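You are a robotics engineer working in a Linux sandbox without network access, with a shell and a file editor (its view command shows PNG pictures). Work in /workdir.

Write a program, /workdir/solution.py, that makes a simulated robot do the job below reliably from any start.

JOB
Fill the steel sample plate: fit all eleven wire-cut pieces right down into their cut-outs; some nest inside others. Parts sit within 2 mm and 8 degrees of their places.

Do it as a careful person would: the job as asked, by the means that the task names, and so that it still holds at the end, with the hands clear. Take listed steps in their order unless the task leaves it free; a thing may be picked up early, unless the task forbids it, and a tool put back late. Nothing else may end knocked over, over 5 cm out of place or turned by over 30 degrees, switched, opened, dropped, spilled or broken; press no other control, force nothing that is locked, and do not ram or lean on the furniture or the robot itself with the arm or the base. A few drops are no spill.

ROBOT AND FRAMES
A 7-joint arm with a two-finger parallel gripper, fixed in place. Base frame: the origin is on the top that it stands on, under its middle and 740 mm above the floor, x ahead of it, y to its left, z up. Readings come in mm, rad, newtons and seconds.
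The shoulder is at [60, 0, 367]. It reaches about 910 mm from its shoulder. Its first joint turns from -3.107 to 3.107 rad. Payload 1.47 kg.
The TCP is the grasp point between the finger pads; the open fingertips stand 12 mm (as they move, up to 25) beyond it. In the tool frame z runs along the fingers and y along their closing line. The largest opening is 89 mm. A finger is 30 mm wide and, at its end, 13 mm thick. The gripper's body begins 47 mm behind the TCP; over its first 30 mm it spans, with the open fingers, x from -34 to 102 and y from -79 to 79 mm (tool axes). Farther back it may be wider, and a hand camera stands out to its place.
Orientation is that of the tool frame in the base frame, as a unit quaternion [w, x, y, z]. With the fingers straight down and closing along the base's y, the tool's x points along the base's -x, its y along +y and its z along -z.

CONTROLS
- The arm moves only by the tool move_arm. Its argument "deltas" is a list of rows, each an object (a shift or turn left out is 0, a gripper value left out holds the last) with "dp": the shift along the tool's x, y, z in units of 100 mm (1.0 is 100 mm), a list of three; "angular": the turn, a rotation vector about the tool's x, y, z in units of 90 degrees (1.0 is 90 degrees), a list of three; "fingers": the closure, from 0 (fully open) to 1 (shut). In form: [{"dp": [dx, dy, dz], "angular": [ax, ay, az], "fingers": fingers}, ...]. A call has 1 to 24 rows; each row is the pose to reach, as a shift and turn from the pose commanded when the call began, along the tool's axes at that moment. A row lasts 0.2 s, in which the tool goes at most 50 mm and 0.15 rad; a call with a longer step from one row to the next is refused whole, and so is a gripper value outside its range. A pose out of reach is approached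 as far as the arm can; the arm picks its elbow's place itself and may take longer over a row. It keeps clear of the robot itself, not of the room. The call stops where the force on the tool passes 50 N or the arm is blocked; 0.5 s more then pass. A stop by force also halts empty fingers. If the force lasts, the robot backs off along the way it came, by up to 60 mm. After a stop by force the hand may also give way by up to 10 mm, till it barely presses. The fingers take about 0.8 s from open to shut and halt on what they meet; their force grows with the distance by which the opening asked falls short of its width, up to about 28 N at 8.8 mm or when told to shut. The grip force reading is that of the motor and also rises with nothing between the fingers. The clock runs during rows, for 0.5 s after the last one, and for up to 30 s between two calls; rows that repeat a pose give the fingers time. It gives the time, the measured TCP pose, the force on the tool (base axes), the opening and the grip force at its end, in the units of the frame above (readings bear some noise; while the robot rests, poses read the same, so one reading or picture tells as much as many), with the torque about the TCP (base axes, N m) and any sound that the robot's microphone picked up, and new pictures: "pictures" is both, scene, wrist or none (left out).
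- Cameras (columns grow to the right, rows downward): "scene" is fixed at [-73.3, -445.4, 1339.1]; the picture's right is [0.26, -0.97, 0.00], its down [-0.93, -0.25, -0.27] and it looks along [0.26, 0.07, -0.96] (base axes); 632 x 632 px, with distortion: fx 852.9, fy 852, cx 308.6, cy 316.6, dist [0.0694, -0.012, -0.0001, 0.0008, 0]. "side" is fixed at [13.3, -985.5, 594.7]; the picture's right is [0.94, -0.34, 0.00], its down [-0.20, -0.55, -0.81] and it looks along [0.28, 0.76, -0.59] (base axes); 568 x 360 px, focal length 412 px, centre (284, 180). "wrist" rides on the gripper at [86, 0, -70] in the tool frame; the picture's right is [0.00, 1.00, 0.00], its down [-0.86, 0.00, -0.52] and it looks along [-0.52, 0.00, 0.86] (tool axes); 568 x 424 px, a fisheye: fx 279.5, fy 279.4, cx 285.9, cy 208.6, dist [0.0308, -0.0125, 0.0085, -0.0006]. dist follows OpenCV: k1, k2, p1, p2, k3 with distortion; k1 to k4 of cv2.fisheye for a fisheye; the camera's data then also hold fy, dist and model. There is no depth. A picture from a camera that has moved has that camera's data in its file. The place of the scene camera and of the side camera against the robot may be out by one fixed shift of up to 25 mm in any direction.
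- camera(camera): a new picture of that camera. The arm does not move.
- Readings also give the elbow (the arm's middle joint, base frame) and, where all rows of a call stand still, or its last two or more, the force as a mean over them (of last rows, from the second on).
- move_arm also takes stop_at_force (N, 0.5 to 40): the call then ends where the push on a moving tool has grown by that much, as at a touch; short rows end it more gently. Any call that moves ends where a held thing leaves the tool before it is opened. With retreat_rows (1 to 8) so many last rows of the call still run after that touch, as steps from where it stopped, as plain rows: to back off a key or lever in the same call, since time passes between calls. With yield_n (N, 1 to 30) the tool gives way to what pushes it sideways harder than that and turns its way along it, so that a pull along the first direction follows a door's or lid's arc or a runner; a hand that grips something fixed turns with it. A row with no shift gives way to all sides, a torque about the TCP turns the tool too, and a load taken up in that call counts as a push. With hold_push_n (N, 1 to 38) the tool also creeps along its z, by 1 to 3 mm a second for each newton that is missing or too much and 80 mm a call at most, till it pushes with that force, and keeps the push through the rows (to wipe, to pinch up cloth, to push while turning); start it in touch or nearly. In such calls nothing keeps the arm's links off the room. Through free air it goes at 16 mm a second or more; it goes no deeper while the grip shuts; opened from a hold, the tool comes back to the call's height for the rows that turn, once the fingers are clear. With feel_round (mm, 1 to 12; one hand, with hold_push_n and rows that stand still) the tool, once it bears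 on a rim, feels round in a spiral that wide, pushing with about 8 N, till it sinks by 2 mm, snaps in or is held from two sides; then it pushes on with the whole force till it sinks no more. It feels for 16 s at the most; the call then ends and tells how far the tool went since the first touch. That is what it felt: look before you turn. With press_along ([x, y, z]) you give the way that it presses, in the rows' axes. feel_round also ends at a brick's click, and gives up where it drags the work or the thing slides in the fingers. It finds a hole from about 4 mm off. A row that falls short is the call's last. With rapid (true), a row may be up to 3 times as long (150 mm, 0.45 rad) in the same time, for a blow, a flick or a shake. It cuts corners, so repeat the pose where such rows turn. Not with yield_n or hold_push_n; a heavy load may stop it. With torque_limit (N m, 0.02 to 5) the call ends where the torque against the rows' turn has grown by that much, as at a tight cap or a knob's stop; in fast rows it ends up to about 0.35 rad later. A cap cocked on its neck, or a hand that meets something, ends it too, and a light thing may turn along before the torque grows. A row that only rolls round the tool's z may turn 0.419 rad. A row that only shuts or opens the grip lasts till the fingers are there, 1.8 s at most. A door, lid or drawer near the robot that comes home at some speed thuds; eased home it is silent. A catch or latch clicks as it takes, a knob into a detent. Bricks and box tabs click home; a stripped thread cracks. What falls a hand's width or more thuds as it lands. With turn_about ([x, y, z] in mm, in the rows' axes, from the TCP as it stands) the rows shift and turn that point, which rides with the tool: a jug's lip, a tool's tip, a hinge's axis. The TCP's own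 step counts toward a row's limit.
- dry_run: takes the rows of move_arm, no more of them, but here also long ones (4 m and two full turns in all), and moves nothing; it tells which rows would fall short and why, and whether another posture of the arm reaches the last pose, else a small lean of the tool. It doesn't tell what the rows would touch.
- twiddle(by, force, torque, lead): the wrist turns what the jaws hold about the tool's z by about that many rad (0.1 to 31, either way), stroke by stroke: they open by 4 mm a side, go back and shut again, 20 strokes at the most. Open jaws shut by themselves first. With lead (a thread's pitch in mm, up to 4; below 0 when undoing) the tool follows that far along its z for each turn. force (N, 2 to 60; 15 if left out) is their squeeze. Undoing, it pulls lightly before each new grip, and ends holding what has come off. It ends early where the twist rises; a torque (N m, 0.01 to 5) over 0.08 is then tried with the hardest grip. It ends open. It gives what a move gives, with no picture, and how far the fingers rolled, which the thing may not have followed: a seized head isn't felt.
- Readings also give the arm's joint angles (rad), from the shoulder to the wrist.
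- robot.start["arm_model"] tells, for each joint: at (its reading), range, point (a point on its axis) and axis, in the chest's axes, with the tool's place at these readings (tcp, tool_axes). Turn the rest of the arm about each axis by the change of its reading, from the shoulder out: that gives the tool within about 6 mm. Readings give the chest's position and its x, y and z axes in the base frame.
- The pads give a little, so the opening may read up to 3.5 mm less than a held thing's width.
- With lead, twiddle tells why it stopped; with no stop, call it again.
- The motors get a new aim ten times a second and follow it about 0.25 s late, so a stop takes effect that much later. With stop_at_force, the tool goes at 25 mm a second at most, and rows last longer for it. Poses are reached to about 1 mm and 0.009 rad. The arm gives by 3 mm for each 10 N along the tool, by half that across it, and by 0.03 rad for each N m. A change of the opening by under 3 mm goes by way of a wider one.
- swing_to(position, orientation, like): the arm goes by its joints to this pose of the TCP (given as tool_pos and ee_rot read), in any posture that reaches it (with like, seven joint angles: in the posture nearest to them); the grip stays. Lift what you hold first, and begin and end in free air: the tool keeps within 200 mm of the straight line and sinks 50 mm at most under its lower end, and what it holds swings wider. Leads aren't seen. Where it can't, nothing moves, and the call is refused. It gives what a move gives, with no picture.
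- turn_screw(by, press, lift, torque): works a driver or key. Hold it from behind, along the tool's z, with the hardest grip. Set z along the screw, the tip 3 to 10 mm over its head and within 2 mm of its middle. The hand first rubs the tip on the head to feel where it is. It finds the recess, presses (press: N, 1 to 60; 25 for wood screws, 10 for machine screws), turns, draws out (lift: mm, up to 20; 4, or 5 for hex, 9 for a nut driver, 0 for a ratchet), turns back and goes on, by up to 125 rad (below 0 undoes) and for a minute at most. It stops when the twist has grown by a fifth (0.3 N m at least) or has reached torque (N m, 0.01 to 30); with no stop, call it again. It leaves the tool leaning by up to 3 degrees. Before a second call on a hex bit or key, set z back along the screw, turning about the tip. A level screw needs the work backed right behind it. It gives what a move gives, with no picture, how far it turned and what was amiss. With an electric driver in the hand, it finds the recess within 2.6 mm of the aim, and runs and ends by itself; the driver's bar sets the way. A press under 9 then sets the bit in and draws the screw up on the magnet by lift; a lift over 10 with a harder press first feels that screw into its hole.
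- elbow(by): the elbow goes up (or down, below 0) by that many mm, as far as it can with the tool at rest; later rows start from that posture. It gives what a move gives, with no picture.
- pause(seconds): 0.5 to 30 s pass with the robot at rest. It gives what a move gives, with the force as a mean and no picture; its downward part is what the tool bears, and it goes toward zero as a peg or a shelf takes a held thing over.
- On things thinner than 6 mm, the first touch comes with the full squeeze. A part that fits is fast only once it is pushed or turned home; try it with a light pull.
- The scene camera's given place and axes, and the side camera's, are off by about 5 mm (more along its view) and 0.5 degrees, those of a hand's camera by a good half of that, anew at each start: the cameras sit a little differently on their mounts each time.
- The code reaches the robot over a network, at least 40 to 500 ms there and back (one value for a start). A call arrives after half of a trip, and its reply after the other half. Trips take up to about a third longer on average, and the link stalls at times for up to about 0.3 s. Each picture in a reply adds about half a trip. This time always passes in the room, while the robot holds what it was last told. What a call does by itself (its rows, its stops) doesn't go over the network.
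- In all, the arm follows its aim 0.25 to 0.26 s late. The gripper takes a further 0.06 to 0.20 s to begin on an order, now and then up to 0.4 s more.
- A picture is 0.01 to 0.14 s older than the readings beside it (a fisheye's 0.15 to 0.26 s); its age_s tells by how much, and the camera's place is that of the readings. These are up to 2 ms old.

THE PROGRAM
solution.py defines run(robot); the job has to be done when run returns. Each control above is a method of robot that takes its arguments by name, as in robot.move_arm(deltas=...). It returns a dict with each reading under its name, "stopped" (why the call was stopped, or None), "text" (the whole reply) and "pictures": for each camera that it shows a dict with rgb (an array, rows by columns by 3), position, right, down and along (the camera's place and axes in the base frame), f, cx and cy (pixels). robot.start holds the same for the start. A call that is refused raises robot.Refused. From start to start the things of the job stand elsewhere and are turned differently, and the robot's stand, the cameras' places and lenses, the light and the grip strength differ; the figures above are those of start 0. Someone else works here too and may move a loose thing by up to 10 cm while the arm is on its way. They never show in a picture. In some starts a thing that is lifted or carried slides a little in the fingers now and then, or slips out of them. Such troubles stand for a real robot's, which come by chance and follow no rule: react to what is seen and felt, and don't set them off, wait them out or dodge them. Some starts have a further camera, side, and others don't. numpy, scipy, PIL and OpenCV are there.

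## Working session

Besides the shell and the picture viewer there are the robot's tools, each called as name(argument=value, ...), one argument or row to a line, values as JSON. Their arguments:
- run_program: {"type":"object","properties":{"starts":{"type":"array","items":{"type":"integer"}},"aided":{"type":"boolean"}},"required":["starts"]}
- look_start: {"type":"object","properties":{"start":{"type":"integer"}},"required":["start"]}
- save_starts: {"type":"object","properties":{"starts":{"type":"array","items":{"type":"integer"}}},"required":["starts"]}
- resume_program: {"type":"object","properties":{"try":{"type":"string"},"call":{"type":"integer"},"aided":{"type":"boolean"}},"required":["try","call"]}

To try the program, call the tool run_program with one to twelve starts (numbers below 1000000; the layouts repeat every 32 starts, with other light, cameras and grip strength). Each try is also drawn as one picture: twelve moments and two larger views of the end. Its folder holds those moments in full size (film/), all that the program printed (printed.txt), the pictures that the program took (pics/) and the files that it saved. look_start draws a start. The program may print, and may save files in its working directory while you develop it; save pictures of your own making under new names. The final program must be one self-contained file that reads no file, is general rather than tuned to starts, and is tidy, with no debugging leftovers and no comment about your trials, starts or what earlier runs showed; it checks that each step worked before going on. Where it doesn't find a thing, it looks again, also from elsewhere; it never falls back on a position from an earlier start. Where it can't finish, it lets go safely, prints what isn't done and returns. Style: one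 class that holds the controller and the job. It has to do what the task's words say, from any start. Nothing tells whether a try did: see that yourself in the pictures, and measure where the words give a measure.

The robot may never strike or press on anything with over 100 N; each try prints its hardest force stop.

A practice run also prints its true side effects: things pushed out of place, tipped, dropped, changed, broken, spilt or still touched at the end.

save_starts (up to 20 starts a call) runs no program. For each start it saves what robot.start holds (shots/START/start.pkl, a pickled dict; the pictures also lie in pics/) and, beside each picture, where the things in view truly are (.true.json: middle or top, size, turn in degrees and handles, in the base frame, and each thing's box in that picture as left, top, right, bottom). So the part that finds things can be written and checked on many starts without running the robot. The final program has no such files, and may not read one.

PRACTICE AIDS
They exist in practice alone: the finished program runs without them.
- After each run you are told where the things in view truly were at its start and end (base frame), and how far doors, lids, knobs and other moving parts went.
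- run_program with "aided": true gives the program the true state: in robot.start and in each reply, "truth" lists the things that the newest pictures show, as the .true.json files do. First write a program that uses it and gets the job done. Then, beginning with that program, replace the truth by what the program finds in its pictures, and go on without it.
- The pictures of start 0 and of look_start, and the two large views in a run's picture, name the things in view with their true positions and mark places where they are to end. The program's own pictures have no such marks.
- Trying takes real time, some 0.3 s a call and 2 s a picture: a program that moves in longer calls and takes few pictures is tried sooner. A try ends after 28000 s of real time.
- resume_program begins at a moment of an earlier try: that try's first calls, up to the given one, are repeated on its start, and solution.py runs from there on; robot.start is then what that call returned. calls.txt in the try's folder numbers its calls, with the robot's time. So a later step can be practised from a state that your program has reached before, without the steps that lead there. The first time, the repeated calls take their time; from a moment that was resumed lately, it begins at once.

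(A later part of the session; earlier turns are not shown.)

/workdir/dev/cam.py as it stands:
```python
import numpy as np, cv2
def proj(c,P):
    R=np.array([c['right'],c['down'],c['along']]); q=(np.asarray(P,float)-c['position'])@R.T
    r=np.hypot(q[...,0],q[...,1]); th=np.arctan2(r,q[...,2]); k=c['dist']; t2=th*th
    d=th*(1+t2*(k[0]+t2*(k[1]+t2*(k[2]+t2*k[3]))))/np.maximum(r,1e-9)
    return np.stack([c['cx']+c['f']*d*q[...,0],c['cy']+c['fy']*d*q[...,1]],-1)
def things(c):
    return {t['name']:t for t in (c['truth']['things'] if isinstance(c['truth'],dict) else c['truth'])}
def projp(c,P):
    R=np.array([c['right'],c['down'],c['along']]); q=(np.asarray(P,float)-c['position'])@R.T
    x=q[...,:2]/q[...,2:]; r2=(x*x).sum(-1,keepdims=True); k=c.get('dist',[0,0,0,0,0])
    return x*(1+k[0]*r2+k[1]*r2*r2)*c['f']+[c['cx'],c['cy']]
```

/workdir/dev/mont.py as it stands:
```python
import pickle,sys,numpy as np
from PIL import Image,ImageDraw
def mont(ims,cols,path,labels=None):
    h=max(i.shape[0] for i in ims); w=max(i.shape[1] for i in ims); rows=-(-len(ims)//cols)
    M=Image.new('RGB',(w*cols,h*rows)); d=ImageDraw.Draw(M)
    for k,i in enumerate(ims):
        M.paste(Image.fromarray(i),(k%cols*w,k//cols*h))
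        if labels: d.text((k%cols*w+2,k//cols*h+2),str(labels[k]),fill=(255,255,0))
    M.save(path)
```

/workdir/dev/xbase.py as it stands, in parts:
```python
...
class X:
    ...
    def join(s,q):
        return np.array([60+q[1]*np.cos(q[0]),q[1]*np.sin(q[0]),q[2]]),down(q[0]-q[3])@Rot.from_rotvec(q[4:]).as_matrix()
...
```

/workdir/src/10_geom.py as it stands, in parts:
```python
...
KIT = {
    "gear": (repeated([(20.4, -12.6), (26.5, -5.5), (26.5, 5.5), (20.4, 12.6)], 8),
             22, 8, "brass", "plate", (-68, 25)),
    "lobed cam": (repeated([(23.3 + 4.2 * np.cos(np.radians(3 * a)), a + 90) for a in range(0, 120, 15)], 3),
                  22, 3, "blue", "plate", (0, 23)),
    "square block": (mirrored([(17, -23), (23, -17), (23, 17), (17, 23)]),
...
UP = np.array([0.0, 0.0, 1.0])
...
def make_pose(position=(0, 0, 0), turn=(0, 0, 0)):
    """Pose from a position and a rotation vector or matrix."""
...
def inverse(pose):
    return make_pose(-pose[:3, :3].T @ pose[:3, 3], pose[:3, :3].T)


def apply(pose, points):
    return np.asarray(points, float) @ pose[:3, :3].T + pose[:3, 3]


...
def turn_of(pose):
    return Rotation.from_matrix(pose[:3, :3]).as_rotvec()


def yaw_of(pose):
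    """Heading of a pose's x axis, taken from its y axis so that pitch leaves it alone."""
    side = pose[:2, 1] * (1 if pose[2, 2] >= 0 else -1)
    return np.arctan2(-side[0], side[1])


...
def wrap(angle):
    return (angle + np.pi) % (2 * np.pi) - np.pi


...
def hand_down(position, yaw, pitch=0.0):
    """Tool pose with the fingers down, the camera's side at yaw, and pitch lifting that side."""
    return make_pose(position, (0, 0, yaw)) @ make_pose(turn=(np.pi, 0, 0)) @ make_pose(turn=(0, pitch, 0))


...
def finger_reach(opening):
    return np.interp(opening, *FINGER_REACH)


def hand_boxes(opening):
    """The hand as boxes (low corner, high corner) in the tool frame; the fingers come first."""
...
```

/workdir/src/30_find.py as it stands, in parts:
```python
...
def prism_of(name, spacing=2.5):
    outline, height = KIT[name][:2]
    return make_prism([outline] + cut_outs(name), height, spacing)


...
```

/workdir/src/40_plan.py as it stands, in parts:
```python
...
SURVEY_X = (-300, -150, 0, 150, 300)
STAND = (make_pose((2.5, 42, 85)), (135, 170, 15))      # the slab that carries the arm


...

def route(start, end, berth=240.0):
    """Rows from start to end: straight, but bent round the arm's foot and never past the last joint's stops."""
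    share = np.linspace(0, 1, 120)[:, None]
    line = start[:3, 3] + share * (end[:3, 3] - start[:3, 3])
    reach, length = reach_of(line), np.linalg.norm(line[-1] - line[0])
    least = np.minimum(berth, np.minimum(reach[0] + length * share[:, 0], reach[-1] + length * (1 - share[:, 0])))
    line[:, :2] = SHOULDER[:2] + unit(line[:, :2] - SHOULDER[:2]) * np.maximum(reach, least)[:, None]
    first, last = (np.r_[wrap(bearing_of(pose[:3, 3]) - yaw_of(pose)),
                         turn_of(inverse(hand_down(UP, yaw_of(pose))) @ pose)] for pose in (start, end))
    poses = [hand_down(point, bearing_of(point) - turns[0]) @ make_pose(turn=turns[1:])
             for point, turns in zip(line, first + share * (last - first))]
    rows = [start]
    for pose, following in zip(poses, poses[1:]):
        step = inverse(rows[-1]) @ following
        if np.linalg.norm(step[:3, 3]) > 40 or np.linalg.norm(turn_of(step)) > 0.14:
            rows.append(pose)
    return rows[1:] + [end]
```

View /workdir/pics/a.png

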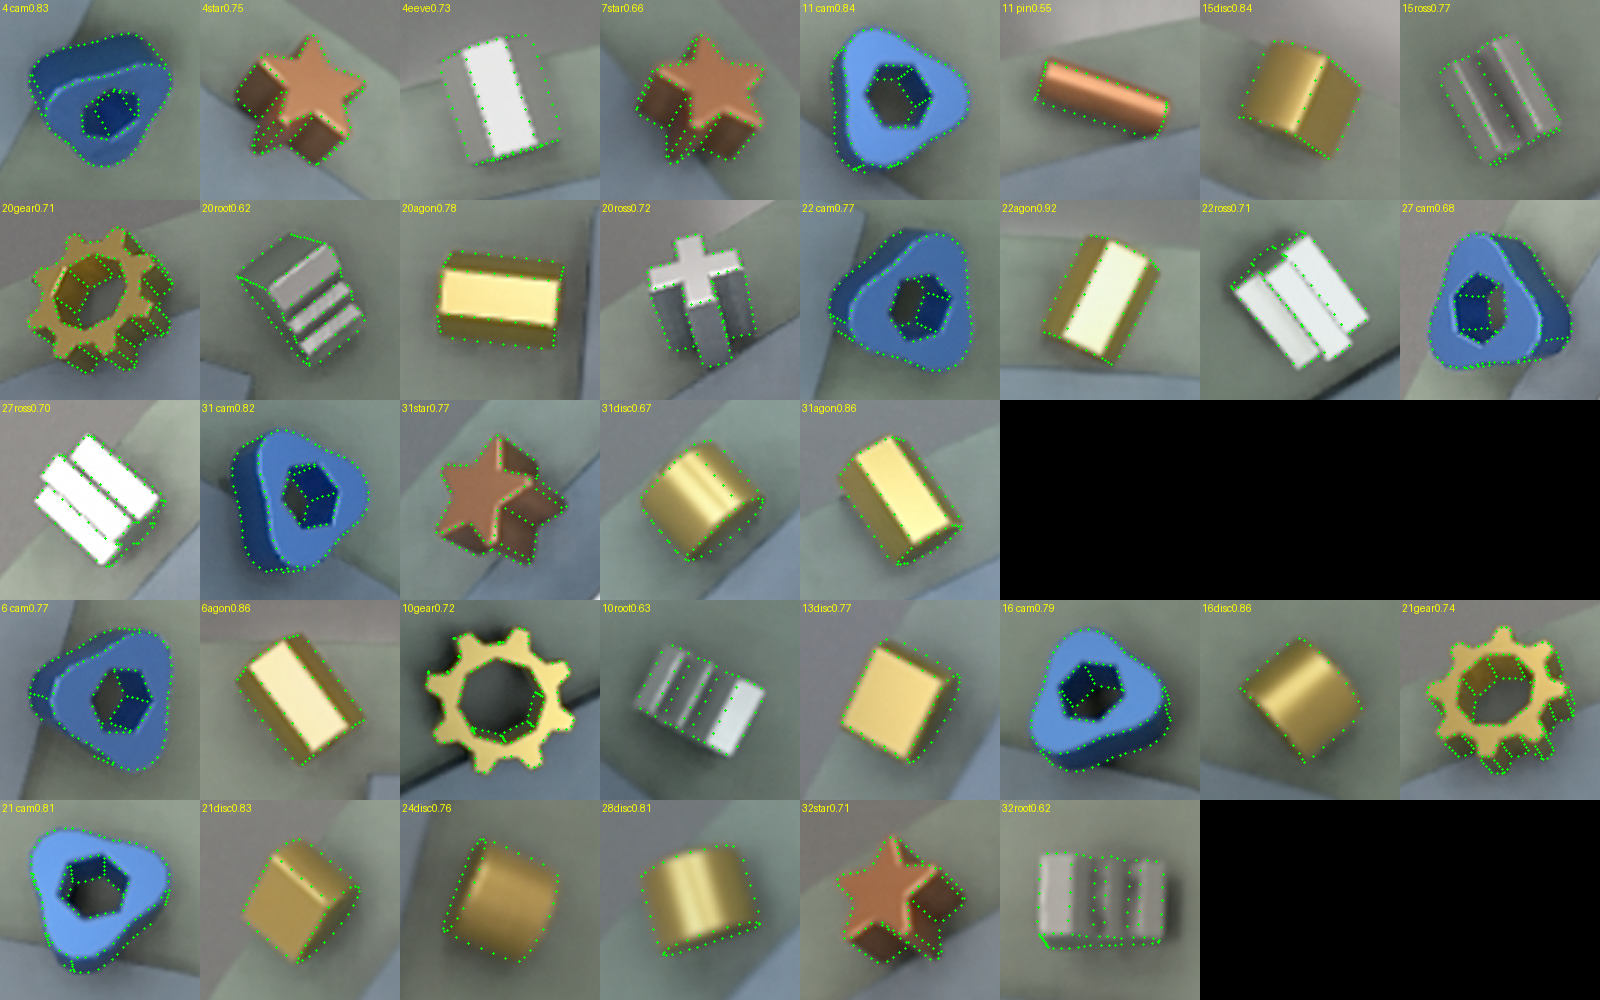

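```bash
cd /workdir && python3 - <<'E'
s=open('src/40_plan.py').read()
s=s.replace('''STAND = (make_pose((2.5, 42, 85)), (135, 170, 15))      # the slab that carries the arm
''','''STAND = (make_pose((2.5, 42, 85)), np.array([135, 170, 15]))    # the slab that carries the arm
GRIP_DEPTH = 8.5            # of the fingertips on a piece that goes straight into its cut-out
PAD_HALF = 15.0
APPROACH_PLAY, RELEASE_PLAY = 8.0, 4.0      # opening beyond a piece's width
PITCH_RANGE = np.radians((-32, 55))         # of the hand close over a surface
''')
s=s.replace('def route(start, end, berth=240.0):','def route(start, end, step=40.0, berth=240.0):').replace('''        step = inverse(rows[-1]) @ following
        if np.linalg.norm(step[:3, 3]) > 40 or np.linalg.norm(turn_of(step)) > 0.14:''','''        change = inverse(rows[-1]) @ following
        if np.linalg.norm(change[:3, 3]) > step or np.linalg.norm(turn_of(change)) > 0.14:''')
s=s.rstrip()+'''


def hand_gap(tool, opening, points):
    """Least distance of points from the hand, up to 10 mm."""
    boxes = hand_boxes(opening)
    local = apply(inverse(tool), points)
    local = local[((local > boxes.min((0, 1)) - 10) & (local < boxes.max((0, 1)) + 10)).all(1)]
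    beyond = np.abs(local[:, None] - boxes.mean(1)) - (boxes[:, 1] - boxes[:, 0]) / 2
    return (np.linalg.norm(np.maximum(beyond, 0), axis=2) + np.minimum(beyond.max(2), 0)).min(initial=10.0)


def lowest(poses, points):
    """Height of the lowest of the points, for one pose or a stack of them."""
    return (poses[..., 2, :3] @ points.T).min(-1) + poses[..., 2, 3]


def pinches(outline):
    """Headings at which flat pads hold an outline, each with the contacts (along the pads) on both sides."""
    ends = np.roll(outline, -1, 0)
    dense = np.concatenate([np.linspace(a, b, int(np.linalg.norm(b - a) / 2) + 2) for a, b in zip(outline, ends)])
    hull = outline[cv2.convexHull(np.float32(outline), returnPoints=False)[:, 0]]
    sides = np.roll(hull, -1, 0) - hull
    flats = np.arctan2(sides[:, 1], sides[:, 0])
    taken = []
    for heading in np.r_[flats, flats + np.pi, np.radians(np.arange(0, 360, 10))]:
        if any(abs(wrap(heading - other)) < 0.07 for other in taken):
            continue
        along, across = (dense @ hand_down(UP, heading)[:2, :2]).T
        contacts = [along[across > across.max() - 0.1], along[across < across.min() + 0.1]]
        if lever(*((c.min(), c.max()) for c in contacts)) > -0.2 * np.ptp(across):
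            taken.append(heading)
            yield heading, contacts, across.min(), across.max()


def lever(first, second):
    """Arm with which two opposed stretches of contact keep a piece from twisting."""
    return np.minimum(first[1] - second[0], second[1] - first[0])


@lru_cache(maxsize=None)
def grasps_of(name):
    """Tool poses in a piece's frame with the pads on its walls, and how well each holds."""
    outline, height = KIT[name][:2]
    pitch, side, depth = (a.ravel() for a in np.meshgrid(
        np.radians((0, 12, 22, 32, 45, 55, 65, 75, 90, -12, -22, -32, -45, -55, -65, -75, -90)),
        (0, -4, 4, -8, 8, -12, 12), np.arange(GRIP_DEPTH - 7.5, height / 2 + 12, 2.5), indexing="ij"))
    sin, cos = np.sin(pitch)[:, None, None], np.cos(pitch)[:, None, None]
    levels = np.linspace(-height / 2 + 1, height / 2 - 1, 12)
    pitched = np.array([make_pose(turn=(0, p, 0)) @ make_pose((s, 0, d - height / 2))
                        for p, s, d in zip(pitch, side, depth)])
    columns = []
    for heading, contacts, low, high in pinches(outline):
        middle = (max(c.min() for c in contacts) + min(c.max() for c in contacts)) / 2
        bites, stretches = [], []
        for contact in contacts:
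            along = contact[:, None] - middle
            inside = np.minimum(PAD_HALF - np.abs(along * cos + levels * sin - side[:, None, None]),
                                (depth - height / 2)[:, None, None] - along * sin + levels * cos).max(2)
            bites.append(inside.max(1))
            stretches.append((np.where(inside > 1.5, contact, 99).min(1), np.where(inside > 1.5, contact, -99).max(1)))
        bite, arm, width = np.minimum(*bites), lever(*stretches), high - low
        keep = (bite > 2.5) & (arm > -0.2 * width)
        frame = hand_down((0, 0, 0), heading) @ make_pose((middle, (low + high) / 2, 0))
        poses = frame @ pitched[keep] @ make_pose((0, 0, -finger_reach(width)))
        merit = 8 - 24 / (np.minimum(bite, 10) + 1) + 0.25 * np.minimum(arm, 10) - 0.04 * np.abs(side) - 0.05 * abs(middle)
        columns.append((poses, np.full(keep.sum(), width), pitch[keep], depth[keep], arm[keep], merit[keep]))
    poses, width, pitch, depth, arm, merit = (np.concatenate(column) for column in zip(*columns))
    return Record(poses=poses, width=width, pitch=pitch, depth=depth, arm=arm, merit=merit)


'''
open('src/40_plan.py','w').write(s)
E
cat > dev/t6.py <<'E'
from core import *
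seat={}
for n,(o,h,f,m,host,at) in KIT.items():
    base=np.eye(4) if host=='plate' else seat[host]; seat[n]=make_pose((base[0,3]+at[0],base[1,3]+at[1],18+h/2))
for n in KIT:
    t=time.time(); g=grasps_of(n); t=time.time()-t
    d=np.flatnonzero((g.pitch==0)&(g.depth==GRIP_DEPTH)); 
    def anc(m): 
        while m!='plate':
            if m==n: return True
            m=KIT[m][4]
        return False
    pts=np.concatenate([apply(seat[m],np.r_[prism_of(m).first,prism_of(m).second]) for m in KIT if not anc(m)])
    rows={}
    for k in d:
        key=round(np.degrees(yaw_of(g.poses[k]))%180)
        if key not in rows or g.merit[k]>rows[key][0]: rows[key]=(g.merit[k],g.width[k],g.arm[k],hand_gap(seat[n]@g.poses[k],g.width[k]+4,pts))
    print(n,len(g.merit),'%.2fs'%t,' '.join('%d:w%.1f a%.0f g%.1f m%.1f|'%(k,w,a,gp,m) for k,(m,w,a,gp) in sorted(rows.items()) if a>2.5))
E
python3 dev/t6.py
```

```text
gear 26760 0.21s 0:w52.8 a5 g3.2 m6.4| 22:w50.7 a15 g7.1 m7.6| 45:w52.8 a5 g5.2 m6.4| 68:w50.7 a15 g1.7 m7.6| 90:w52.8 a5 g1.2 m6.4| 112:w50.7 a15 g3.4 m7.6| 113:w50.7 a15 g3.4 m7.6| 135:w52.8 a5 g10.0 m6.4| 157:w50.7 a15 g2.9 m7.6| 158:w50.7 a15 g2.9 m7.6|
lobed cam 18912 0.23s 60:w47.7 a12 g0.7 m5.0| 120:w47.7 a12 g5.3 m5.0| 180:w47.7 a12 g8.8 m5.0|
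square block 16032 0.22s 0:w46.0 a26 g10.0 m7.7| 45:w56.6 a8 g10.0 m7.3| 90:w46.0 a26 g4.6 m7.7| 135:w56.6 a8 g5.1 m7.3|
star 14908 0.16s 0:w32.4 a11 g3.2 m7.5| 36:w32.4 a11 g5.5 m7.5| 72:w32.4 a11 g0.6 m7.5| 108:w32.4 a11 g2.4 m7.5| 144:w32.4 a11 g1.4 m7.5| 180:w32.4 a11 g3.2 m7.5|
tee piece 15096 0.18s 0:w29.0 a19 g9.8 m7.7| 65:w31.4 a4 g-2.4 m5.5| 90:w30.0 a10 g2.9 m7.2| 115:w31.4 a4 g1.0 m5.5|
fir tree root 14560 0.16s 0:w32.0 a16 g8.8 m7.7| 90:w28.0 a8 g6.0 m6.6|
flatted disc 20540 0.19s 0:w22.0 a11 g10.0 m7.7|
octagon sleeve 18824 0.20s 0:w26.8 a11 g1.9 m7.7| 45:w26.8 a11 g1.9 m7.7| 90:w26.8 a11 g1.9 m7.7| 135:w26.8 a11 g1.9 m7.7|
hexagon 18224 0.19s 30:w20.8 a12 g1.6 m7.7| 90:w20.8 a12 g1.6 m7.7| 150:w20.8 a12 g1.6 m7.7|
cross 18976 0.19s 0:w27.0 a9 g1.9 m7.4| 45:w25.5 a13 g1.8 m7.7| 90:w27.0 a9 g1.9 m7.4| 135:w25.5 a13 g1.8 m7.7|
round pin 30886 0.28s 
```

```bash
cd /workdir; ls; ls dev src; cat dev/build.sh; cat src/10_geom.py
```

```text
__pycache__
dev
pics
runs
shots
solution.py
src
start0
tab.py
dev:
build.sh
cam.py
collect.py
core.py
exp1.py
kin.py
layouts.py
mont.py
ortho.py
ortho2.py
poly.py
prof.py
t1.py
t2.py
t3.py
t4.py
t5.py
t6.py
x0.npy
xbase.py

src:
10_geom.py
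20_fit.py
30_find.py
40_plan.py
50_ctrl.py
#!/bin/bash
# usage: build.sh [extra.py]  -> solution.py
cd /workdir; cat src/*.py $1 > solution.py; python3 -m py_compile solution.py && wc -l solution.py
"""Fill the steel sample plate with its eleven wire-cut pieces.

Every piece is a chamfered prism of known outline.  The hand camera is
calibrated on the plate, and poses are found by fitting the prisms' edges to
several pictures at once.  Lengths are in mm and angles in rad; a pose is a
4 x 4 matrix in the base frame unless its name says otherwise.
"""
from functools import lru_cache
from types import SimpleNamespace as Record

import cv2
import numpy as np
from scipy import ndimage, sparse
from scipy.spatial.transform import Rotation

# ---------------------------------------------------------------- the kit

CHAMFER = 0.8
CLEARANCE = 0.3
POCKET_DEPTH = 12.0
TABLE_Z, BOARD_Z, PLATE_Z = 0.0, 10.0, 28.0
BOARD_HALF = np.array([300.0, 150.0])
PLATE_HALF = np.array([107.5, 65.0])
BOARD_ON_PLATE = (0.0, 55.0)            # where the board's middle is first sought


def repeated(corners, fold):
    """Outline of (radius, degrees) corners, repeated fold times round the axis."""
    polar = np.array([(r, np.radians(a + 360 * k / fold)) for k in range(fold) for r, a in corners])
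    return polar[:, :1] * np.c_[np.cos(polar[:, 1]), np.sin(polar[:, 1])]


def mirrored(half):
    """Outline from its right half, given from the bottom to the top."""
    half = np.array(half, float)
    return np.r_[half, half[::-1] * (-1, 1)]


# name: outline, height, rotational symmetry, material, host, place on the host
KIT = {
    "gear": (repeated([(20.4, -12.6), (26.5, -5.5), (26.5, 5.5), (20.4, 12.6)], 8),
             22, 8, "brass", "plate", (-68, 25)),
    "lobed cam": (repeated([(23.3 + 4.2 * np.cos(np.radians(3 * a)), a + 90) for a in range(0, 120, 15)], 3),
                  22, 3, "blue", "plate", (0, 23)),
    "square block": (mirrored([(17, -23), (23, -17), (23, 17), (17, 23)]),
                     22, 4, "red", "plate", (68, 25)),
    "star": (repeated([(17.5, 85), (17.5, 95), (9.3, 126)], 5),
             22, 5, "copper", "plate", (-75, -37)),
    "tee piece": (mirrored([(6, -14), (6, 5), (15, 5), (15, 15)]),
                  22, 1, "black", "plate", (-25, -37)),
    "fir tree root": (mirrored([(4, -16), (8, -10), (5, -7), (11, -1), (8, 2), (14, 8), (14, 16)]),
                      22, 1, "steel", "plate", (25, -37)),
    "flatted disc": (repeated([(14, a) for a in np.linspace(-35, 215, 17)], 1),
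                     22, 1, "brass", "plate", (75, -39)),
    "octagon sleeve": (repeated([(14.5, 22.5)], 8), 32, 8, "steel", "gear", (0, 0)),
    "hexagon": (repeated([(12, 30)], 6), 32, 6, "brass", "lobed cam", (0, 0)),
    "cross": (mirrored([(4.5, -13.5), (4.5, -4.5), (13.5, -4.5), (13.5, 4.5), (4.5, 4.5), (4.5, 13.5)]),
              32, 4, "steel", "square block", (0, 0)),
    "round pin": (repeated([(7, 0)], 24), 42, 24, "copper", "octagon sleeve", (0, 0)),
}

# ---------------------------------------------------------------- the robot

SHOULDER = np.array([60.0, 0.0, 367.0])
CAMERA_AT = (86.3, 0.0, -70.55)
CAMERA_AXES = ((0, -0.856, -0.517), (1, 0, 0), (0, -0.517, 0.856))
FULL_OPENING = 88.7
FINGER_REACH = ((0, 13, 26, 44, 62, 75, 89), (24.6, 25.2, 24.9, 23.3, 19.9, 16.6, 12.3))
UP = np.array([0.0, 0.0, 1.0])

# ---------------------------------------------------------------- poses


def make_pose(position=(0, 0, 0), turn=(0, 0, 0)):
    """Pose from a position and a rotation vector or matrix."""
    turn = np.array(turn, float)
    pose = np.eye(4)
    pose[:3, :3] = Rotation.from_rotvec(turn).as_matrix() if turn.ndim == 1 else turn
    pose[:3, 3] = position
    return pose


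def inverse(pose):
    return make_pose(-pose[:3, :3].T @ pose[:3, 3], pose[:3, :3].T)


def apply(pose, points):
    return np.asarray(points, float) @ pose[:3, :3].T + pose[:3, 3]


def shifted(pose, shift):
    return make_pose(shift) @ pose


def turn_of(pose):
    return Rotation.from_matrix(pose[:3, :3]).as_rotvec()


def yaw_of(pose):
    """Heading of a pose's x axis, taken from its y axis so that pitch leaves it alone."""
    side = pose[:2, 1] * (1 if pose[2, 2] >= 0 else -1)
    return np.arctan2(-side[0], side[1])


def tilt_of(pose):
    return np.arccos(min(1.0, abs(pose[2, 2])))


def wrap(angle):
    return (angle + np.pi) % (2 * np.pi) - np.pi


def unit(v):
    return v / np.maximum(np.linalg.norm(v, axis=-1, keepdims=True), 1e-9)


def dot(a, b):
    return (a * b).sum(-1)


def with_z(xy, z):
    xy = np.asarray(xy, float)
    return np.concatenate([xy, np.zeros_like(xy[..., :1]) + z], -1)


def hand_down(position, yaw, pitch=0.0):
    """Tool pose with the fingers down, the camera's side at yaw, and pitch lifting that side."""
    return make_pose(position, (0, 0, yaw)) @ make_pose(turn=(np.pi, 0, 0)) @ make_pose(turn=(0, pitch, 0))


# ---------------------------------------------------------------- prisms


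def wall_normals(loop):
    along = unit(np.roll(loop, -1, 0) - loop)
    return np.c_[along[:, 1], -along[:, 0]]


def grown(loop, by):
    after = wall_normals(loop)
    before = np.roll(after, 1, 0)
    return loop + by * (before + after) / (1 + dot(before, after))[:, None]


def make_prism(loops, height, spacing, chamfer=CHAMFER):
    """A prism about its middle, with sample points on all its edges.

    A sample has the normals of the two faces that meet there and a point on
    the boundary of each; the two points differ where a chamfer lies between.
    """
    first, second, along, normal1, normal2, convex, sharp = ([] for _ in range(7))

    def add(*values):
        for store, value in zip((first, second, along, normal1, normal2, convex, sharp), values):
            store.append(value)

    for loop in loops:
        normals = with_z(wall_normals(loop), 0)
        corners = with_z(loop, 0)
        for a, b, normal, before in zip(corners, np.roll(corners, -1, 0), normals, np.roll(normals, 1, 0)):
            length = np.linalg.norm(b - a)
            count = max(1, int(length / spacing))
            for k in range(count):
                point = a + (b - a) * (k + 0.75) / (count + 0.5)
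                for end in (UP, -UP):
                    add(point - chamfer * normal + end * height / 2, point + end * (height / 2 - chamfer),
                        (b - a) / length, end, normal, True, True)
            count = max(1, int(height / spacing / 1.5))
            for k in range(count):
                point = a + UP * height * ((k + 1) / (count + 1) - 0.5)
                add(point, point, UP, before, normal, np.cross(before, normal)[2] > 0, before @ normal < 0.85)
    starts = np.concatenate(loops)
    corners = np.r_[with_z(loops[0], height / 2), with_z(loops[0], -height / 2)]
    return Record(
        loops=loops, height=height, corners=corners, radius=np.linalg.norm(corners, axis=1).max(),
        starts=starts, spans=np.concatenate([np.roll(loop, -1, 0) for loop in loops]) - starts,
        first=np.array(first), second=np.array(second), along=np.array(along), normal1=np.array(normal1),
        normal2=np.array(normal2), convex=np.array(convex), sharp=np.array(sharp))


def cut_outs(host):
    return [(grown(outline, CLEARANCE) + at)[::-1] for outline, _, _, _, owner, at in KIT.values() if owner == host]


def behind_walls(prism, points, eye):
    """Which points (prism frame) a wall of the prism hides from the eye."""
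    ray = (eye - points)[:, None]
    gap = prism.starts - points[:, None, :2]
    spans = prism.spans
    det = ray[..., 0] * spans[:, 1] - ray[..., 1] * spans[:, 0] + 1e-12
    on_ray = (gap[..., 0] * spans[:, 1] - gap[..., 1] * spans[:, 0]) / det
    on_wall = (gap[..., 0] * ray[..., 1] - gap[..., 1] * ray[..., 0]) / det
    z = points[:, None, 2] + on_ray * ray[..., 2]
    return ((on_ray > 0) & (on_ray < 1) & (on_wall >= 0) & (on_wall <= 1)
            & (np.abs(z) < prism.height / 2 - CHAMFER / 2)).any(1)


def visible_edges(prism, eye):
    """Which edge samples an eye (prism frame) sees."""
    middle = (prism.first + prism.second) / 2
    sight = unit(eye - middle)
    facing1, facing2 = dot(sight, prism.normal1), dot(sight, prism.normal2)
    both = (facing1 > 0) & (facing2 > 0) & prism.sharp
    outline = ((facing1 > 0) != (facing2 > 0)) & prism.convex
    # The far edge of a face seen at a grazing angle can't be told from its near edge.
    seen = both | (outline & ((np.maximum(facing1, facing2) > 0.12) | ~prism.sharp))
    outside = middle + 0.6 * unit(prism.normal1 + prism.normal2)
    seen[seen] = ~behind_walls(prism, outside[seen], eye)
    return seen


# ---------------------------------------------------------------- cameras


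def project(view, points):
    local = apply(inverse(view.pose), points)
    across = np.maximum(np.hypot(local[..., 0], local[..., 1]), 1e-9)
    k = view.dist
    if view.fisheye:
        angle = np.arctan2(across, local[..., 2])
        sq = np.minimum(angle, 1.4) ** 2
        radius = angle * (1 + sq * (k[0] + sq * (k[1] + sq * (k[2] + sq * k[3]))))
    else:
        slope = across / np.maximum(local[..., 2], 1e-3)
        sq = np.minimum(slope, 1.0) ** 2
        radius = slope * (1 + sq * (k[0] + sq * k[1]))
    return view.centre + view.focal * local[..., :2] * (radius / across)[..., None]


def sample(image, pixels, mode=cv2.INTER_LINEAR):
    """Values of an image at an array of pixel positions; zero outside it."""
    flat = np.clip(pixels, -1e4, 1e4).reshape(-1, 2).astype(np.float32)
    rows = np.pad(flat, ((0, 256 - len(flat) % 256), (0, 0))).reshape(-1, 256, 2)
    values = cv2.remap(image, rows, None, mode)
    return values.reshape((-1,) + image.shape[2:])[:len(flat)].reshape(pixels.shape[:-1] + image.shape[2:])


def finger_reach(opening):
    return np.interp(opening, *FINGER_REACH)


def hand_boxes(opening):
    """The hand as boxes (low corner, high corner) in the tool frame; the fingers come first."""
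    half, tip = opening / 2, finger_reach(opening)
    left = [((-15, half, tip - 22), (15, half + 13, tip)),
            ((-15, half, tip - 42), (15, half + 20, tip - 22)),
            ((-15, max(half - 8, 0), -100), (15, half + 40, tip - 42))]
    right = [((a[0], -b[1], a[2]), (b[0], -a[1], b[2])) for a, b in left]
    rest = [((-36, -52, -150), (36, 52, -47)), ((-64, -20, -130), (-34, 20, -72)),
            ((68, -20, -108), (108, 20, -58)), ((-45, -45, -240), (45, 45, -150))]
    return np.array([box for pair in zip(left, right) for box in pair] + rest, float)


def box_points(low, high, step):
    """Points on the surface of a box."""
    axes = [np.linspace(a, b, int(np.ceil((b - a) / step)) + 1) for a, b in zip(low, high)]
    grid = np.stack(np.meshgrid(*axes), -1).reshape(-1, 3)
    return grid[((grid == low) | (grid == high)).any(1)]


def make_view(picture, mount=np.eye(4), opening=None):
    """A picture with its camera model; the hand camera's also masks the hand itself."""
    axes = Rotation.from_matrix(np.c_[picture["right"], picture["down"], picture["along"]])
    given = make_pose(picture["position"], axes.as_matrix())
    rgb = np.asarray(picture["rgb"], np.float32)
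    view = Record(rgb=rgb, given=given, pose=given @ mount, hand=None, maps={},
                  focal=np.array([picture["f"], picture.get("fy", picture["f"])]),
                  centre=np.array([picture["cx"], picture["cy"]]),
                  dist=picture.get("dist", np.zeros(4)), fisheye=picture.get("model") == "fisheye",
                  valid=np.zeros(rgb.shape[:2], np.uint8))
    view.valid[3:-3, 3:-3] = 1
    if opening is not None:
        view.hand = given @ inverse(make_pose(CAMERA_AT, Rotation.from_matrix(CAMERA_AXES).as_matrix()))
        rows, columns = np.indices(view.valid.shape)
        view.valid[np.hypot(columns - view.centre[0], rows - view.centre[1]) > 1.03 * view.focal[0]] = 0
        for low, high in hand_boxes(opening)[:7]:
            outline = project(view, apply(view.hand, box_points(low, high, 20)))
            cv2.fillConvexPoly(view.valid, cv2.convexHull(np.round(outline).astype(np.int32)), 0)
        view.valid = cv2.erode(view.valid, np.ones((3, 3), np.uint8))
    return view
```

```bash
cd /workdir; cat src/20_fit.py src/30_find.py
```

```text
# ---------------------------------------------------------------- edge fitting

EDGE_BLUR = 0.8             # px
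PROFILE_STEP = 0.25         # px


def edge_evidence(view, prism, pose, reach, others=()):
    """Scan the picture across each visible edge sample of a prism.

    Returns the samples' places, the pixel shift per mm that they move, and for
    shifts of up to reach pixels how well an edge (a double one at a chamfer) fits.
    """
    eye = apply(inverse(pose), view.pose[:3, 3])
    seen = visible_edges(prism, eye)
    first, second = prism.first[seen], prism.second[seen]
    normal1, normal2 = prism.normal1[seen], prism.normal2[seen]
    sight = eye - first
    hidden = dot(sight, normal1 + normal2) < 0
    second = np.where((hidden & (dot(sight, normal1) > 0))[:, None], first, second)
    first = np.where(hidden[:, None], second, first)
    points = apply(pose, (first + second) / 2)
    pixels = project(view, points)
    slopes = np.stack([project(view, points + 0.1 * axis) - pixels for axis in np.eye(3)], -1) / 0.1
    along = np.einsum("nij,nj->ni", slopes, prism.along[seen] @ pose[:3, :3].T)
    across = unit(np.c_[along[:, 1], -along[:, 0]])
    keep = np.linalg.norm(along, axis=1) > 0.3 * np.linalg.norm(slopes, axis=(1, 2)) / np.sqrt(2)
    for side in (-1, 0, 1):
        keep &= sample(view.valid, pixels + 2.5 * side * across, cv2.INTER_NEAREST) > 0
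    for other, other_pose in others:
        into = inverse(other_pose)
        keep &= ~behind_walls(other, apply(into, points), apply(into, view.pose[:3, 3]))
    if not keep.any():
        return None
    points, pixels, along, across = points[keep], pixels[keep], along[keep], across[keep]
    gain = np.einsum("ni,nij->nj", across, slopes[keep])
    half_band = np.abs(dot(gain, (second - first)[keep] @ pose[:3, :3].T)) / 2

    steps, margin = int(reach / PROFILE_STEP), 20
    offsets = np.arange(-steps - margin, steps + margin + 1) * PROFILE_STEP
    line = pixels[:, None] + offsets[:, None] * across[:, None]
    profile = sum(sample(view.rgb, line + 0.5 * k * along[:, None], cv2.INTER_CUBIC) for k in (-1, 0, 1)) / 3
    level = ndimage.uniform_filter1d(profile.mean(2), 25, axis=1) + 25
    slope = ndimage.gaussian_filter1d(profile, EDGE_BLUR / PROFILE_STEP, axis=1, order=1) / PROFILE_STEP
    slope *= (sample(view.valid, line, cv2.INTER_NEAREST) / level)[..., None]
    rows, columns = np.indices(level.shape)
    band = np.round(half_band / PROFILE_STEP).astype(int)[:, None]
    a, b = (slope[rows, np.clip(columns + s * band, 0, len(offsets) - 1)] for s in (-1, 1))
    overlap = np.minimum(np.exp(-(half_band[:, None] / EDGE_BLUR) ** 2), 0.8)
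    explained = (dot(a, a) + dot(b, b) - 2 * overlap * dot(a, b)) / (1 - overlap ** 2)
    peak = ndimage.maximum_filter1d(explained, 25, axis=1) + 1e-9
    fit = peak / (peak + 0.04 ** 2) * np.exp(6 * (explained / peak - 1))
    inside = slice(margin, -margin)
    return Record(points=points, gain=gain, offsets=offsets[inside], fit=fit[:, inside], view=view)


def fit_pose(prism, pose, views, reaches, stiffness=(0,) * 6, others=(), mount=None):
    """Draw a prism's pose onto the edges in the views, in rounds of shrinking reach (px).

    stiffness holds the shifts and turns (base axes) back; where a mount is given,
    the hand camera's mount is fitted too.  The quality is the share of edges found.
    """
    count = 6 if mount is None else 12
    hold = np.r_[np.array(stiffness, float) + (0.02, 0.02, 0.02, 5, 5, 5), (0.1,) * 3, (2e3,) * 3][:count]
    result = Record(pose=pose, mount=mount, quality=0.0, support=-np.inf)
    for reach in reaches:
        found = [e for e in (edge_evidence(v, prism, pose, reach, others) for v in views) if e]
        if not found:
            break
        blocks = []
        for e in found:
            block = [e.gain, np.cross(e.points - pose[:3, 3], e.gain)]
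            if mount is not None:
                axes, eye = e.view.pose[:3, :3], e.view.pose[:3, 3]
                block += [-e.gain @ axes, -np.cross(e.points - eye, e.gain) @ axes]
            blocks.append(np.hstack(block))
        jacobian, offsets = np.concatenate(blocks), found[0].offsets
        fit = np.concatenate([e.fit for e in found])
        step = np.zeros(count)
        for spread in np.geomspace(reach / 2, max(reach / 5, 0.5), 5):
            gap = offsets - (jacobian @ step)[:, None]
            near = np.exp(-0.5 * (gap / spread) ** 2)
            mass = dot(near, fit)
            weight = mass / (mass + 0.03 * near.sum(1) + 1e-9)
            pull = dot(near * fit, gap) / (mass + 1e-9)
            normal = jacobian.T @ (jacobian * weight[:, None]) + np.diag(hold)
            step += 1.3 * np.linalg.solve(normal, jacobian.T @ (weight * pull) - hold * step)
        pose = make_pose(pose[:3, 3] + step[:3], make_pose(turn=step[3:6])[:3, :3] @ pose[:3, :3])
        if mount is not None:
            mount = mount @ make_pose(step[6:9], step[9:])
            for view in views:
                view.pose = view.given @ mount
        hits = np.where(np.abs(offsets - (jacobian @ step)[:, None]) < 0.6, fit, 0).max(1)
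        result = Record(pose=pose, mount=mount, quality=hits.mean(), support=hits.sum() - 0.4 * len(hits))
    return result


# ---------------------------------------------------------------- searching

PLATE = make_prism([mirrored([(102.5, -65), (107.5, -60), (107.5, 60), (102.5, 65)])] + cut_outs("plate"),
                   POCKET_DEPTH, 4)
FLAT = (0, 0, 1e6, 1e12, 1e12, 0)       # stiffness of a pose that only slides and turns on its support


def ground_grid(low, high, step):
    """Points (x, y) of a map with rows along y and columns along x."""
    return np.stack(np.meshgrid(*(np.arange(a, b + step / 2, step) for a, b in zip(low, high))), -1)


def find_plate(view, step=2.5):
    """Best match of the plate's hole pattern in a picture: its pose and the correlation."""
    grid = ground_grid((-300, -850), (900, 850), step)
    pixels = project(view, with_z(grid, PLATE_Z))
    grey = np.log(ndimage.gaussian_filter(view.rgb.mean(2), 0.6) + 15)
    ortho = np.where(sample(view.valid, pixels, cv2.INTER_NEAREST) > 0, sample(grey, pixels), grey.mean())
    ortho = np.float32(ortho - ndimage.gaussian_filter(ortho, 15 / step))
    half = int(135 / step)
    best = (0.0, None)
    for yaw in np.radians(np.arange(0, 360, 3)):
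        drawing = np.zeros((2 * half + 1,) * 2, np.uint8)
        turn = make_pose(turn=(0, 0, yaw))[:2, :2]
        loops = [np.int32(16 * (loop @ turn.T / step + half)) for loop in PLATE.loops]
        drawing = np.float32(cv2.fillPoly(drawing, loops, 255, cv2.LINE_AA, 4))
        drawing = ndimage.gaussian_filter(drawing, 0.7) - ndimage.gaussian_filter(drawing, 15 / step)
        _, score, _, (column, row) = cv2.minMaxLoc(
            cv2.matchTemplate(ortho + np.float32(0.02) * (np.indices(ortho.shape).sum(0) % 2).astype(np.float32),
                              drawing, cv2.TM_CCOEFF_NORMED))
        if score > best[0]:
            best = (score, make_pose((*grid[row + half, column + half], PLATE_Z - POCKET_DEPTH / 2), (0, 0, yaw)))
    return best[1], best[0]


# Hues as (log red/green, log green/blue).
HUES = {"brass": (0.13, 0.64), "copper": (0.42, 0.39), "red": (1.08, 0.32), "blue": (-0.56, -0.6),
        "steel": (0.0, 0.0), "black": (0.0, -0.08)}
DIRECTIONS = 12             # of edges in a picture


def material_map(view, material):
    """For each pixel, how far it has the material's hue and stands out from its surroundings."""
    if material not in view.maps:
        level = np.log(cv2.GaussianBlur(view.rgb, (0, 0), 0.8) + 5)
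        hue = level[..., :2] - level[..., 1:]
        likeness = np.exp(-0.5 * ((hue - HUES[material]) ** 2).sum(2) / 0.16 ** 2)
        if material in ("steel", "black"):
            small = cv2.medianBlur(np.uint8(view.rgb[::2, ::2]), 41)
            contrast = level - np.log(np.float32(cv2.resize(small, level.shape[1::-1])) + 5)
            lighter = contrast.mean(2)
            likeness *= np.clip(np.maximum(lighter / 0.3, (contrast[..., 0] - contrast[..., 1]) / 0.12)
                                if material == "steel" else -lighter / 0.4, 0, 1)
        view.maps[material] = np.float32(likeness * view.valid)
    return view.maps[material]


def find_spots(name, views, grid, floor, hidden=()):
    """Places on a grid round which the views agree on a piece's material, the clearest first."""
    outline, height, _, material = KIT[name][:4]
    points = np.stack([with_z(grid, floor + z) for z in (4, height - 12, height - 2)])
    total, weights = 0.0, 0.3
    for view in views:
        clear = view.valid.copy()
        for corners in hidden:
            cv2.fillConvexPoly(clear, cv2.convexHull(np.int32(project(view, corners))), 0)
        pixels, sight = project(view, points), view.pose[:3, 3] - points
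        distance = np.linalg.norm(sight, axis=-1)
        weight = sample(clear, pixels, cv2.INTER_NEAREST) * (sight[..., 2] / distance) ** 3 * (250 / distance) ** 2
        total = total + weight * sample(material_map(view, material), pixels)
        weights = weights + weight
    step = np.linalg.norm(grid[0, 1] - grid[0, 0])
    reach = np.linalg.norm(outline, axis=1).mean() / step
    disc = np.clip(reach + 1 - np.linalg.norm(ground_grid((-12, -12), (12, 12), 1), axis=2), 0, 1)
    share = np.max([cv2.filter2D(layer, -1, disc / disc.sum()) for layer in total / weights], 0)
    share = ndimage.gaussian_filter(share, 1.0)
    peaks = (share == ndimage.maximum_filter(share, int(25 / step))) & (share > 0.1)
    return with_z(grid[peaks][np.argsort(-share[peaks])], floor + 10)


def best_views(views, point, count):
    """The views that show a point largest and most from above."""
    def merit(view):
        around = project(view, point + 12 * np.r_[np.eye(3), -np.eye(3)])
        sight = view.pose[:3, 3] - point
        return sample(view.valid, around, cv2.INTER_NEAREST).mean() ** 2 * sight[2] / (sight @ sight)
    ranked = sorted(((merit(view), k) for k, view in enumerate(views)), reverse=True)[:count]
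    return [views[k] for value, k in ranked if value > 0.3 * ranked[0][0]]


def edge_patch(view, middle, half):
    """Strength of edges of each direction in the square of pixels round the middle."""
    pixels = middle + ground_grid((-half, -half), (half, half), 1)
    level = np.log(cv2.GaussianBlur(sample(view.rgb, pixels), (0, 0), 0.7) + 25)
    dy, dx = np.gradient(level, axis=(0, 1))
    energy = dot(dx, dx) + dot(dy, dy) + 1e-9
    strength = energy / (energy + 0.05 ** 2) * ndimage.minimum_filter(sample(view.valid, pixels, cv2.INTER_NEAREST), 5)
    layers = []
    for angle in np.arange(DIRECTIONS) * np.pi / DIRECTIONS:
        across = dx * np.cos(angle) + dy * np.sin(angle)
        layers.append(cv2.GaussianBlur(np.float32(strength * (dot(across, across) / energy) ** 6), (0, 0), 1.3))
    layers = np.array(layers)
    return layers - 0.8 * layers.mean(0)


@lru_cache(maxsize=None)
def prism_of(name, spacing=2.5):
    outline, height = KIT[name][:2]
    return make_prism([outline] + cut_outs(name), height, spacing)


@lru_cache(maxsize=None)
def coarse_model(name):
    """A sparse prism, directions all round it, and the edge samples that each direction sees."""
    prism = prism_of(name, 5.0)
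    k = np.arange(300) + 0.5
    z, angle = 1 - k / 150, k * np.pi * (3 - np.sqrt(5))
    directions = np.c_[np.sqrt(1 - z * z) * np.cos(angle), np.sqrt(1 - z * z) * np.sin(angle), z]
    return prism, directions, np.array([visible_edges(prism, 200 * direction) for direction in directions])


@lru_cache(maxsize=None)
def orientations(name, upright):
    """Rotation matrices that cover a piece's upright poses, or all its others."""
    prism, fold = prism_of(name), KIT[name][2]
    step = 3.2 / prism.radius if upright else 4.2 / prism.radius
    spins = np.linspace(0, 2 * np.pi / fold, int(np.ceil(2 * np.pi / fold / step)), endpoint=False)
    tilts = [0.0] if upright else np.linspace(0, np.pi / 2, int(np.pi / 2 / step) + 2)[1:]
    angles = []
    for tilt in tilts:
        span = np.pi if tilt > 1.57 else 2 * np.pi
        for heading in np.linspace(0, span, int(span * np.sin(tilt) / step) + 1, endpoint=False):
            angles += [(heading, tilt, spin) for spin in spins]
    return Rotation.from_euler("ZYZ", angles).as_matrix()


def guess_poses(name, spot, views, floors, upright, count):
    """The few poses near a spot, resting at one of the floors' heights, whose edges match the views best."""
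    prism, directions, seen = coarse_model(name)
    turns = orientations(name, upright)
    lifts = (turns[:, 2] @ prism.corners.T).max(1) if upright else -(turns[:, 2] @ prism.corners.T).min(1)
    middles = with_z(np.tile(spot[:2], (len(turns), 1)), lifts[:, None] + floors[0])
    shifts = np.concatenate([with_z(ground_grid((-9, -9), (9, 9), 2.25).reshape(-1, 2), floor - floors[0])
                             for floor in floors])
    scores = np.zeros((len(turns), len(shifts)), np.float32)
    for view in views:
        base = middles.mean(0)
        middle = np.round(project(view, base))
        moves = np.int32(np.round(project(view, base + shifts) - project(view, base)))
        margin = np.abs(moves).max()
        inner = int(1.15 * view.focal[0] * (prism.radius + 8) / np.linalg.norm(view.pose[:3, 3] - base))
        size = 2 * (inner + margin) + 1
        patch = edge_patch(view, middle, inner + margin).ravel() - 0.1
        sights = np.einsum("nij,ni->nj", turns, unit(view.pose[:3, 3] - middles))
        which, samples = np.nonzero(seen[np.argmax(sights @ directions.T, 1)])
        points = middles[which] + np.einsum("nij,nj->ni", turns[which], (prism.first + prism.second)[samples] / 2)
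        pixels = project(view, points)
        along = project(view, points + np.einsum("nij,nj->ni", turns[which], prism.along[samples])) - pixels
        layer = np.int32(np.round(np.arctan2(along[:, 0], -along[:, 1]) * DIRECTIONS / np.pi)) % DIRECTIONS
        column, row = (np.clip(np.int32(np.round(pixels - middle)), -inner, inner) + inner + margin).T
        index = (layer * size + row) * size + column
        weight = np.float32(np.linalg.norm(along, axis=1) * sample(view.valid, pixels, cv2.INTER_NEAREST))
        votes = sparse.csr_matrix((weight, (which, index)), (len(turns), len(patch)))
        used = np.unique(index)
        scores += votes[:, used] @ patch[used[:, None] + moves[:, 1] * size + moves[:, 0]]
    best, poses = scores.max(1), []
    for k in np.argsort(-best)[:60 * count]:
        pose = make_pose(middles[k] + shifts[scores[k].argmax()], turns[k])
        if len(poses) < count and all(pose_gap(name, pose, other) > 5 for other in poses):
            poses.append(pose)
    return poses


def pose_gap(name, first, second):
    """How far a piece's corners lie, on average, from the nearest of its corners in another pose."""
    corners = prism_of(name).corners
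    return np.linalg.norm(apply(first, corners)[:, None] - apply(second, corners), axis=2).min(1).mean()
```

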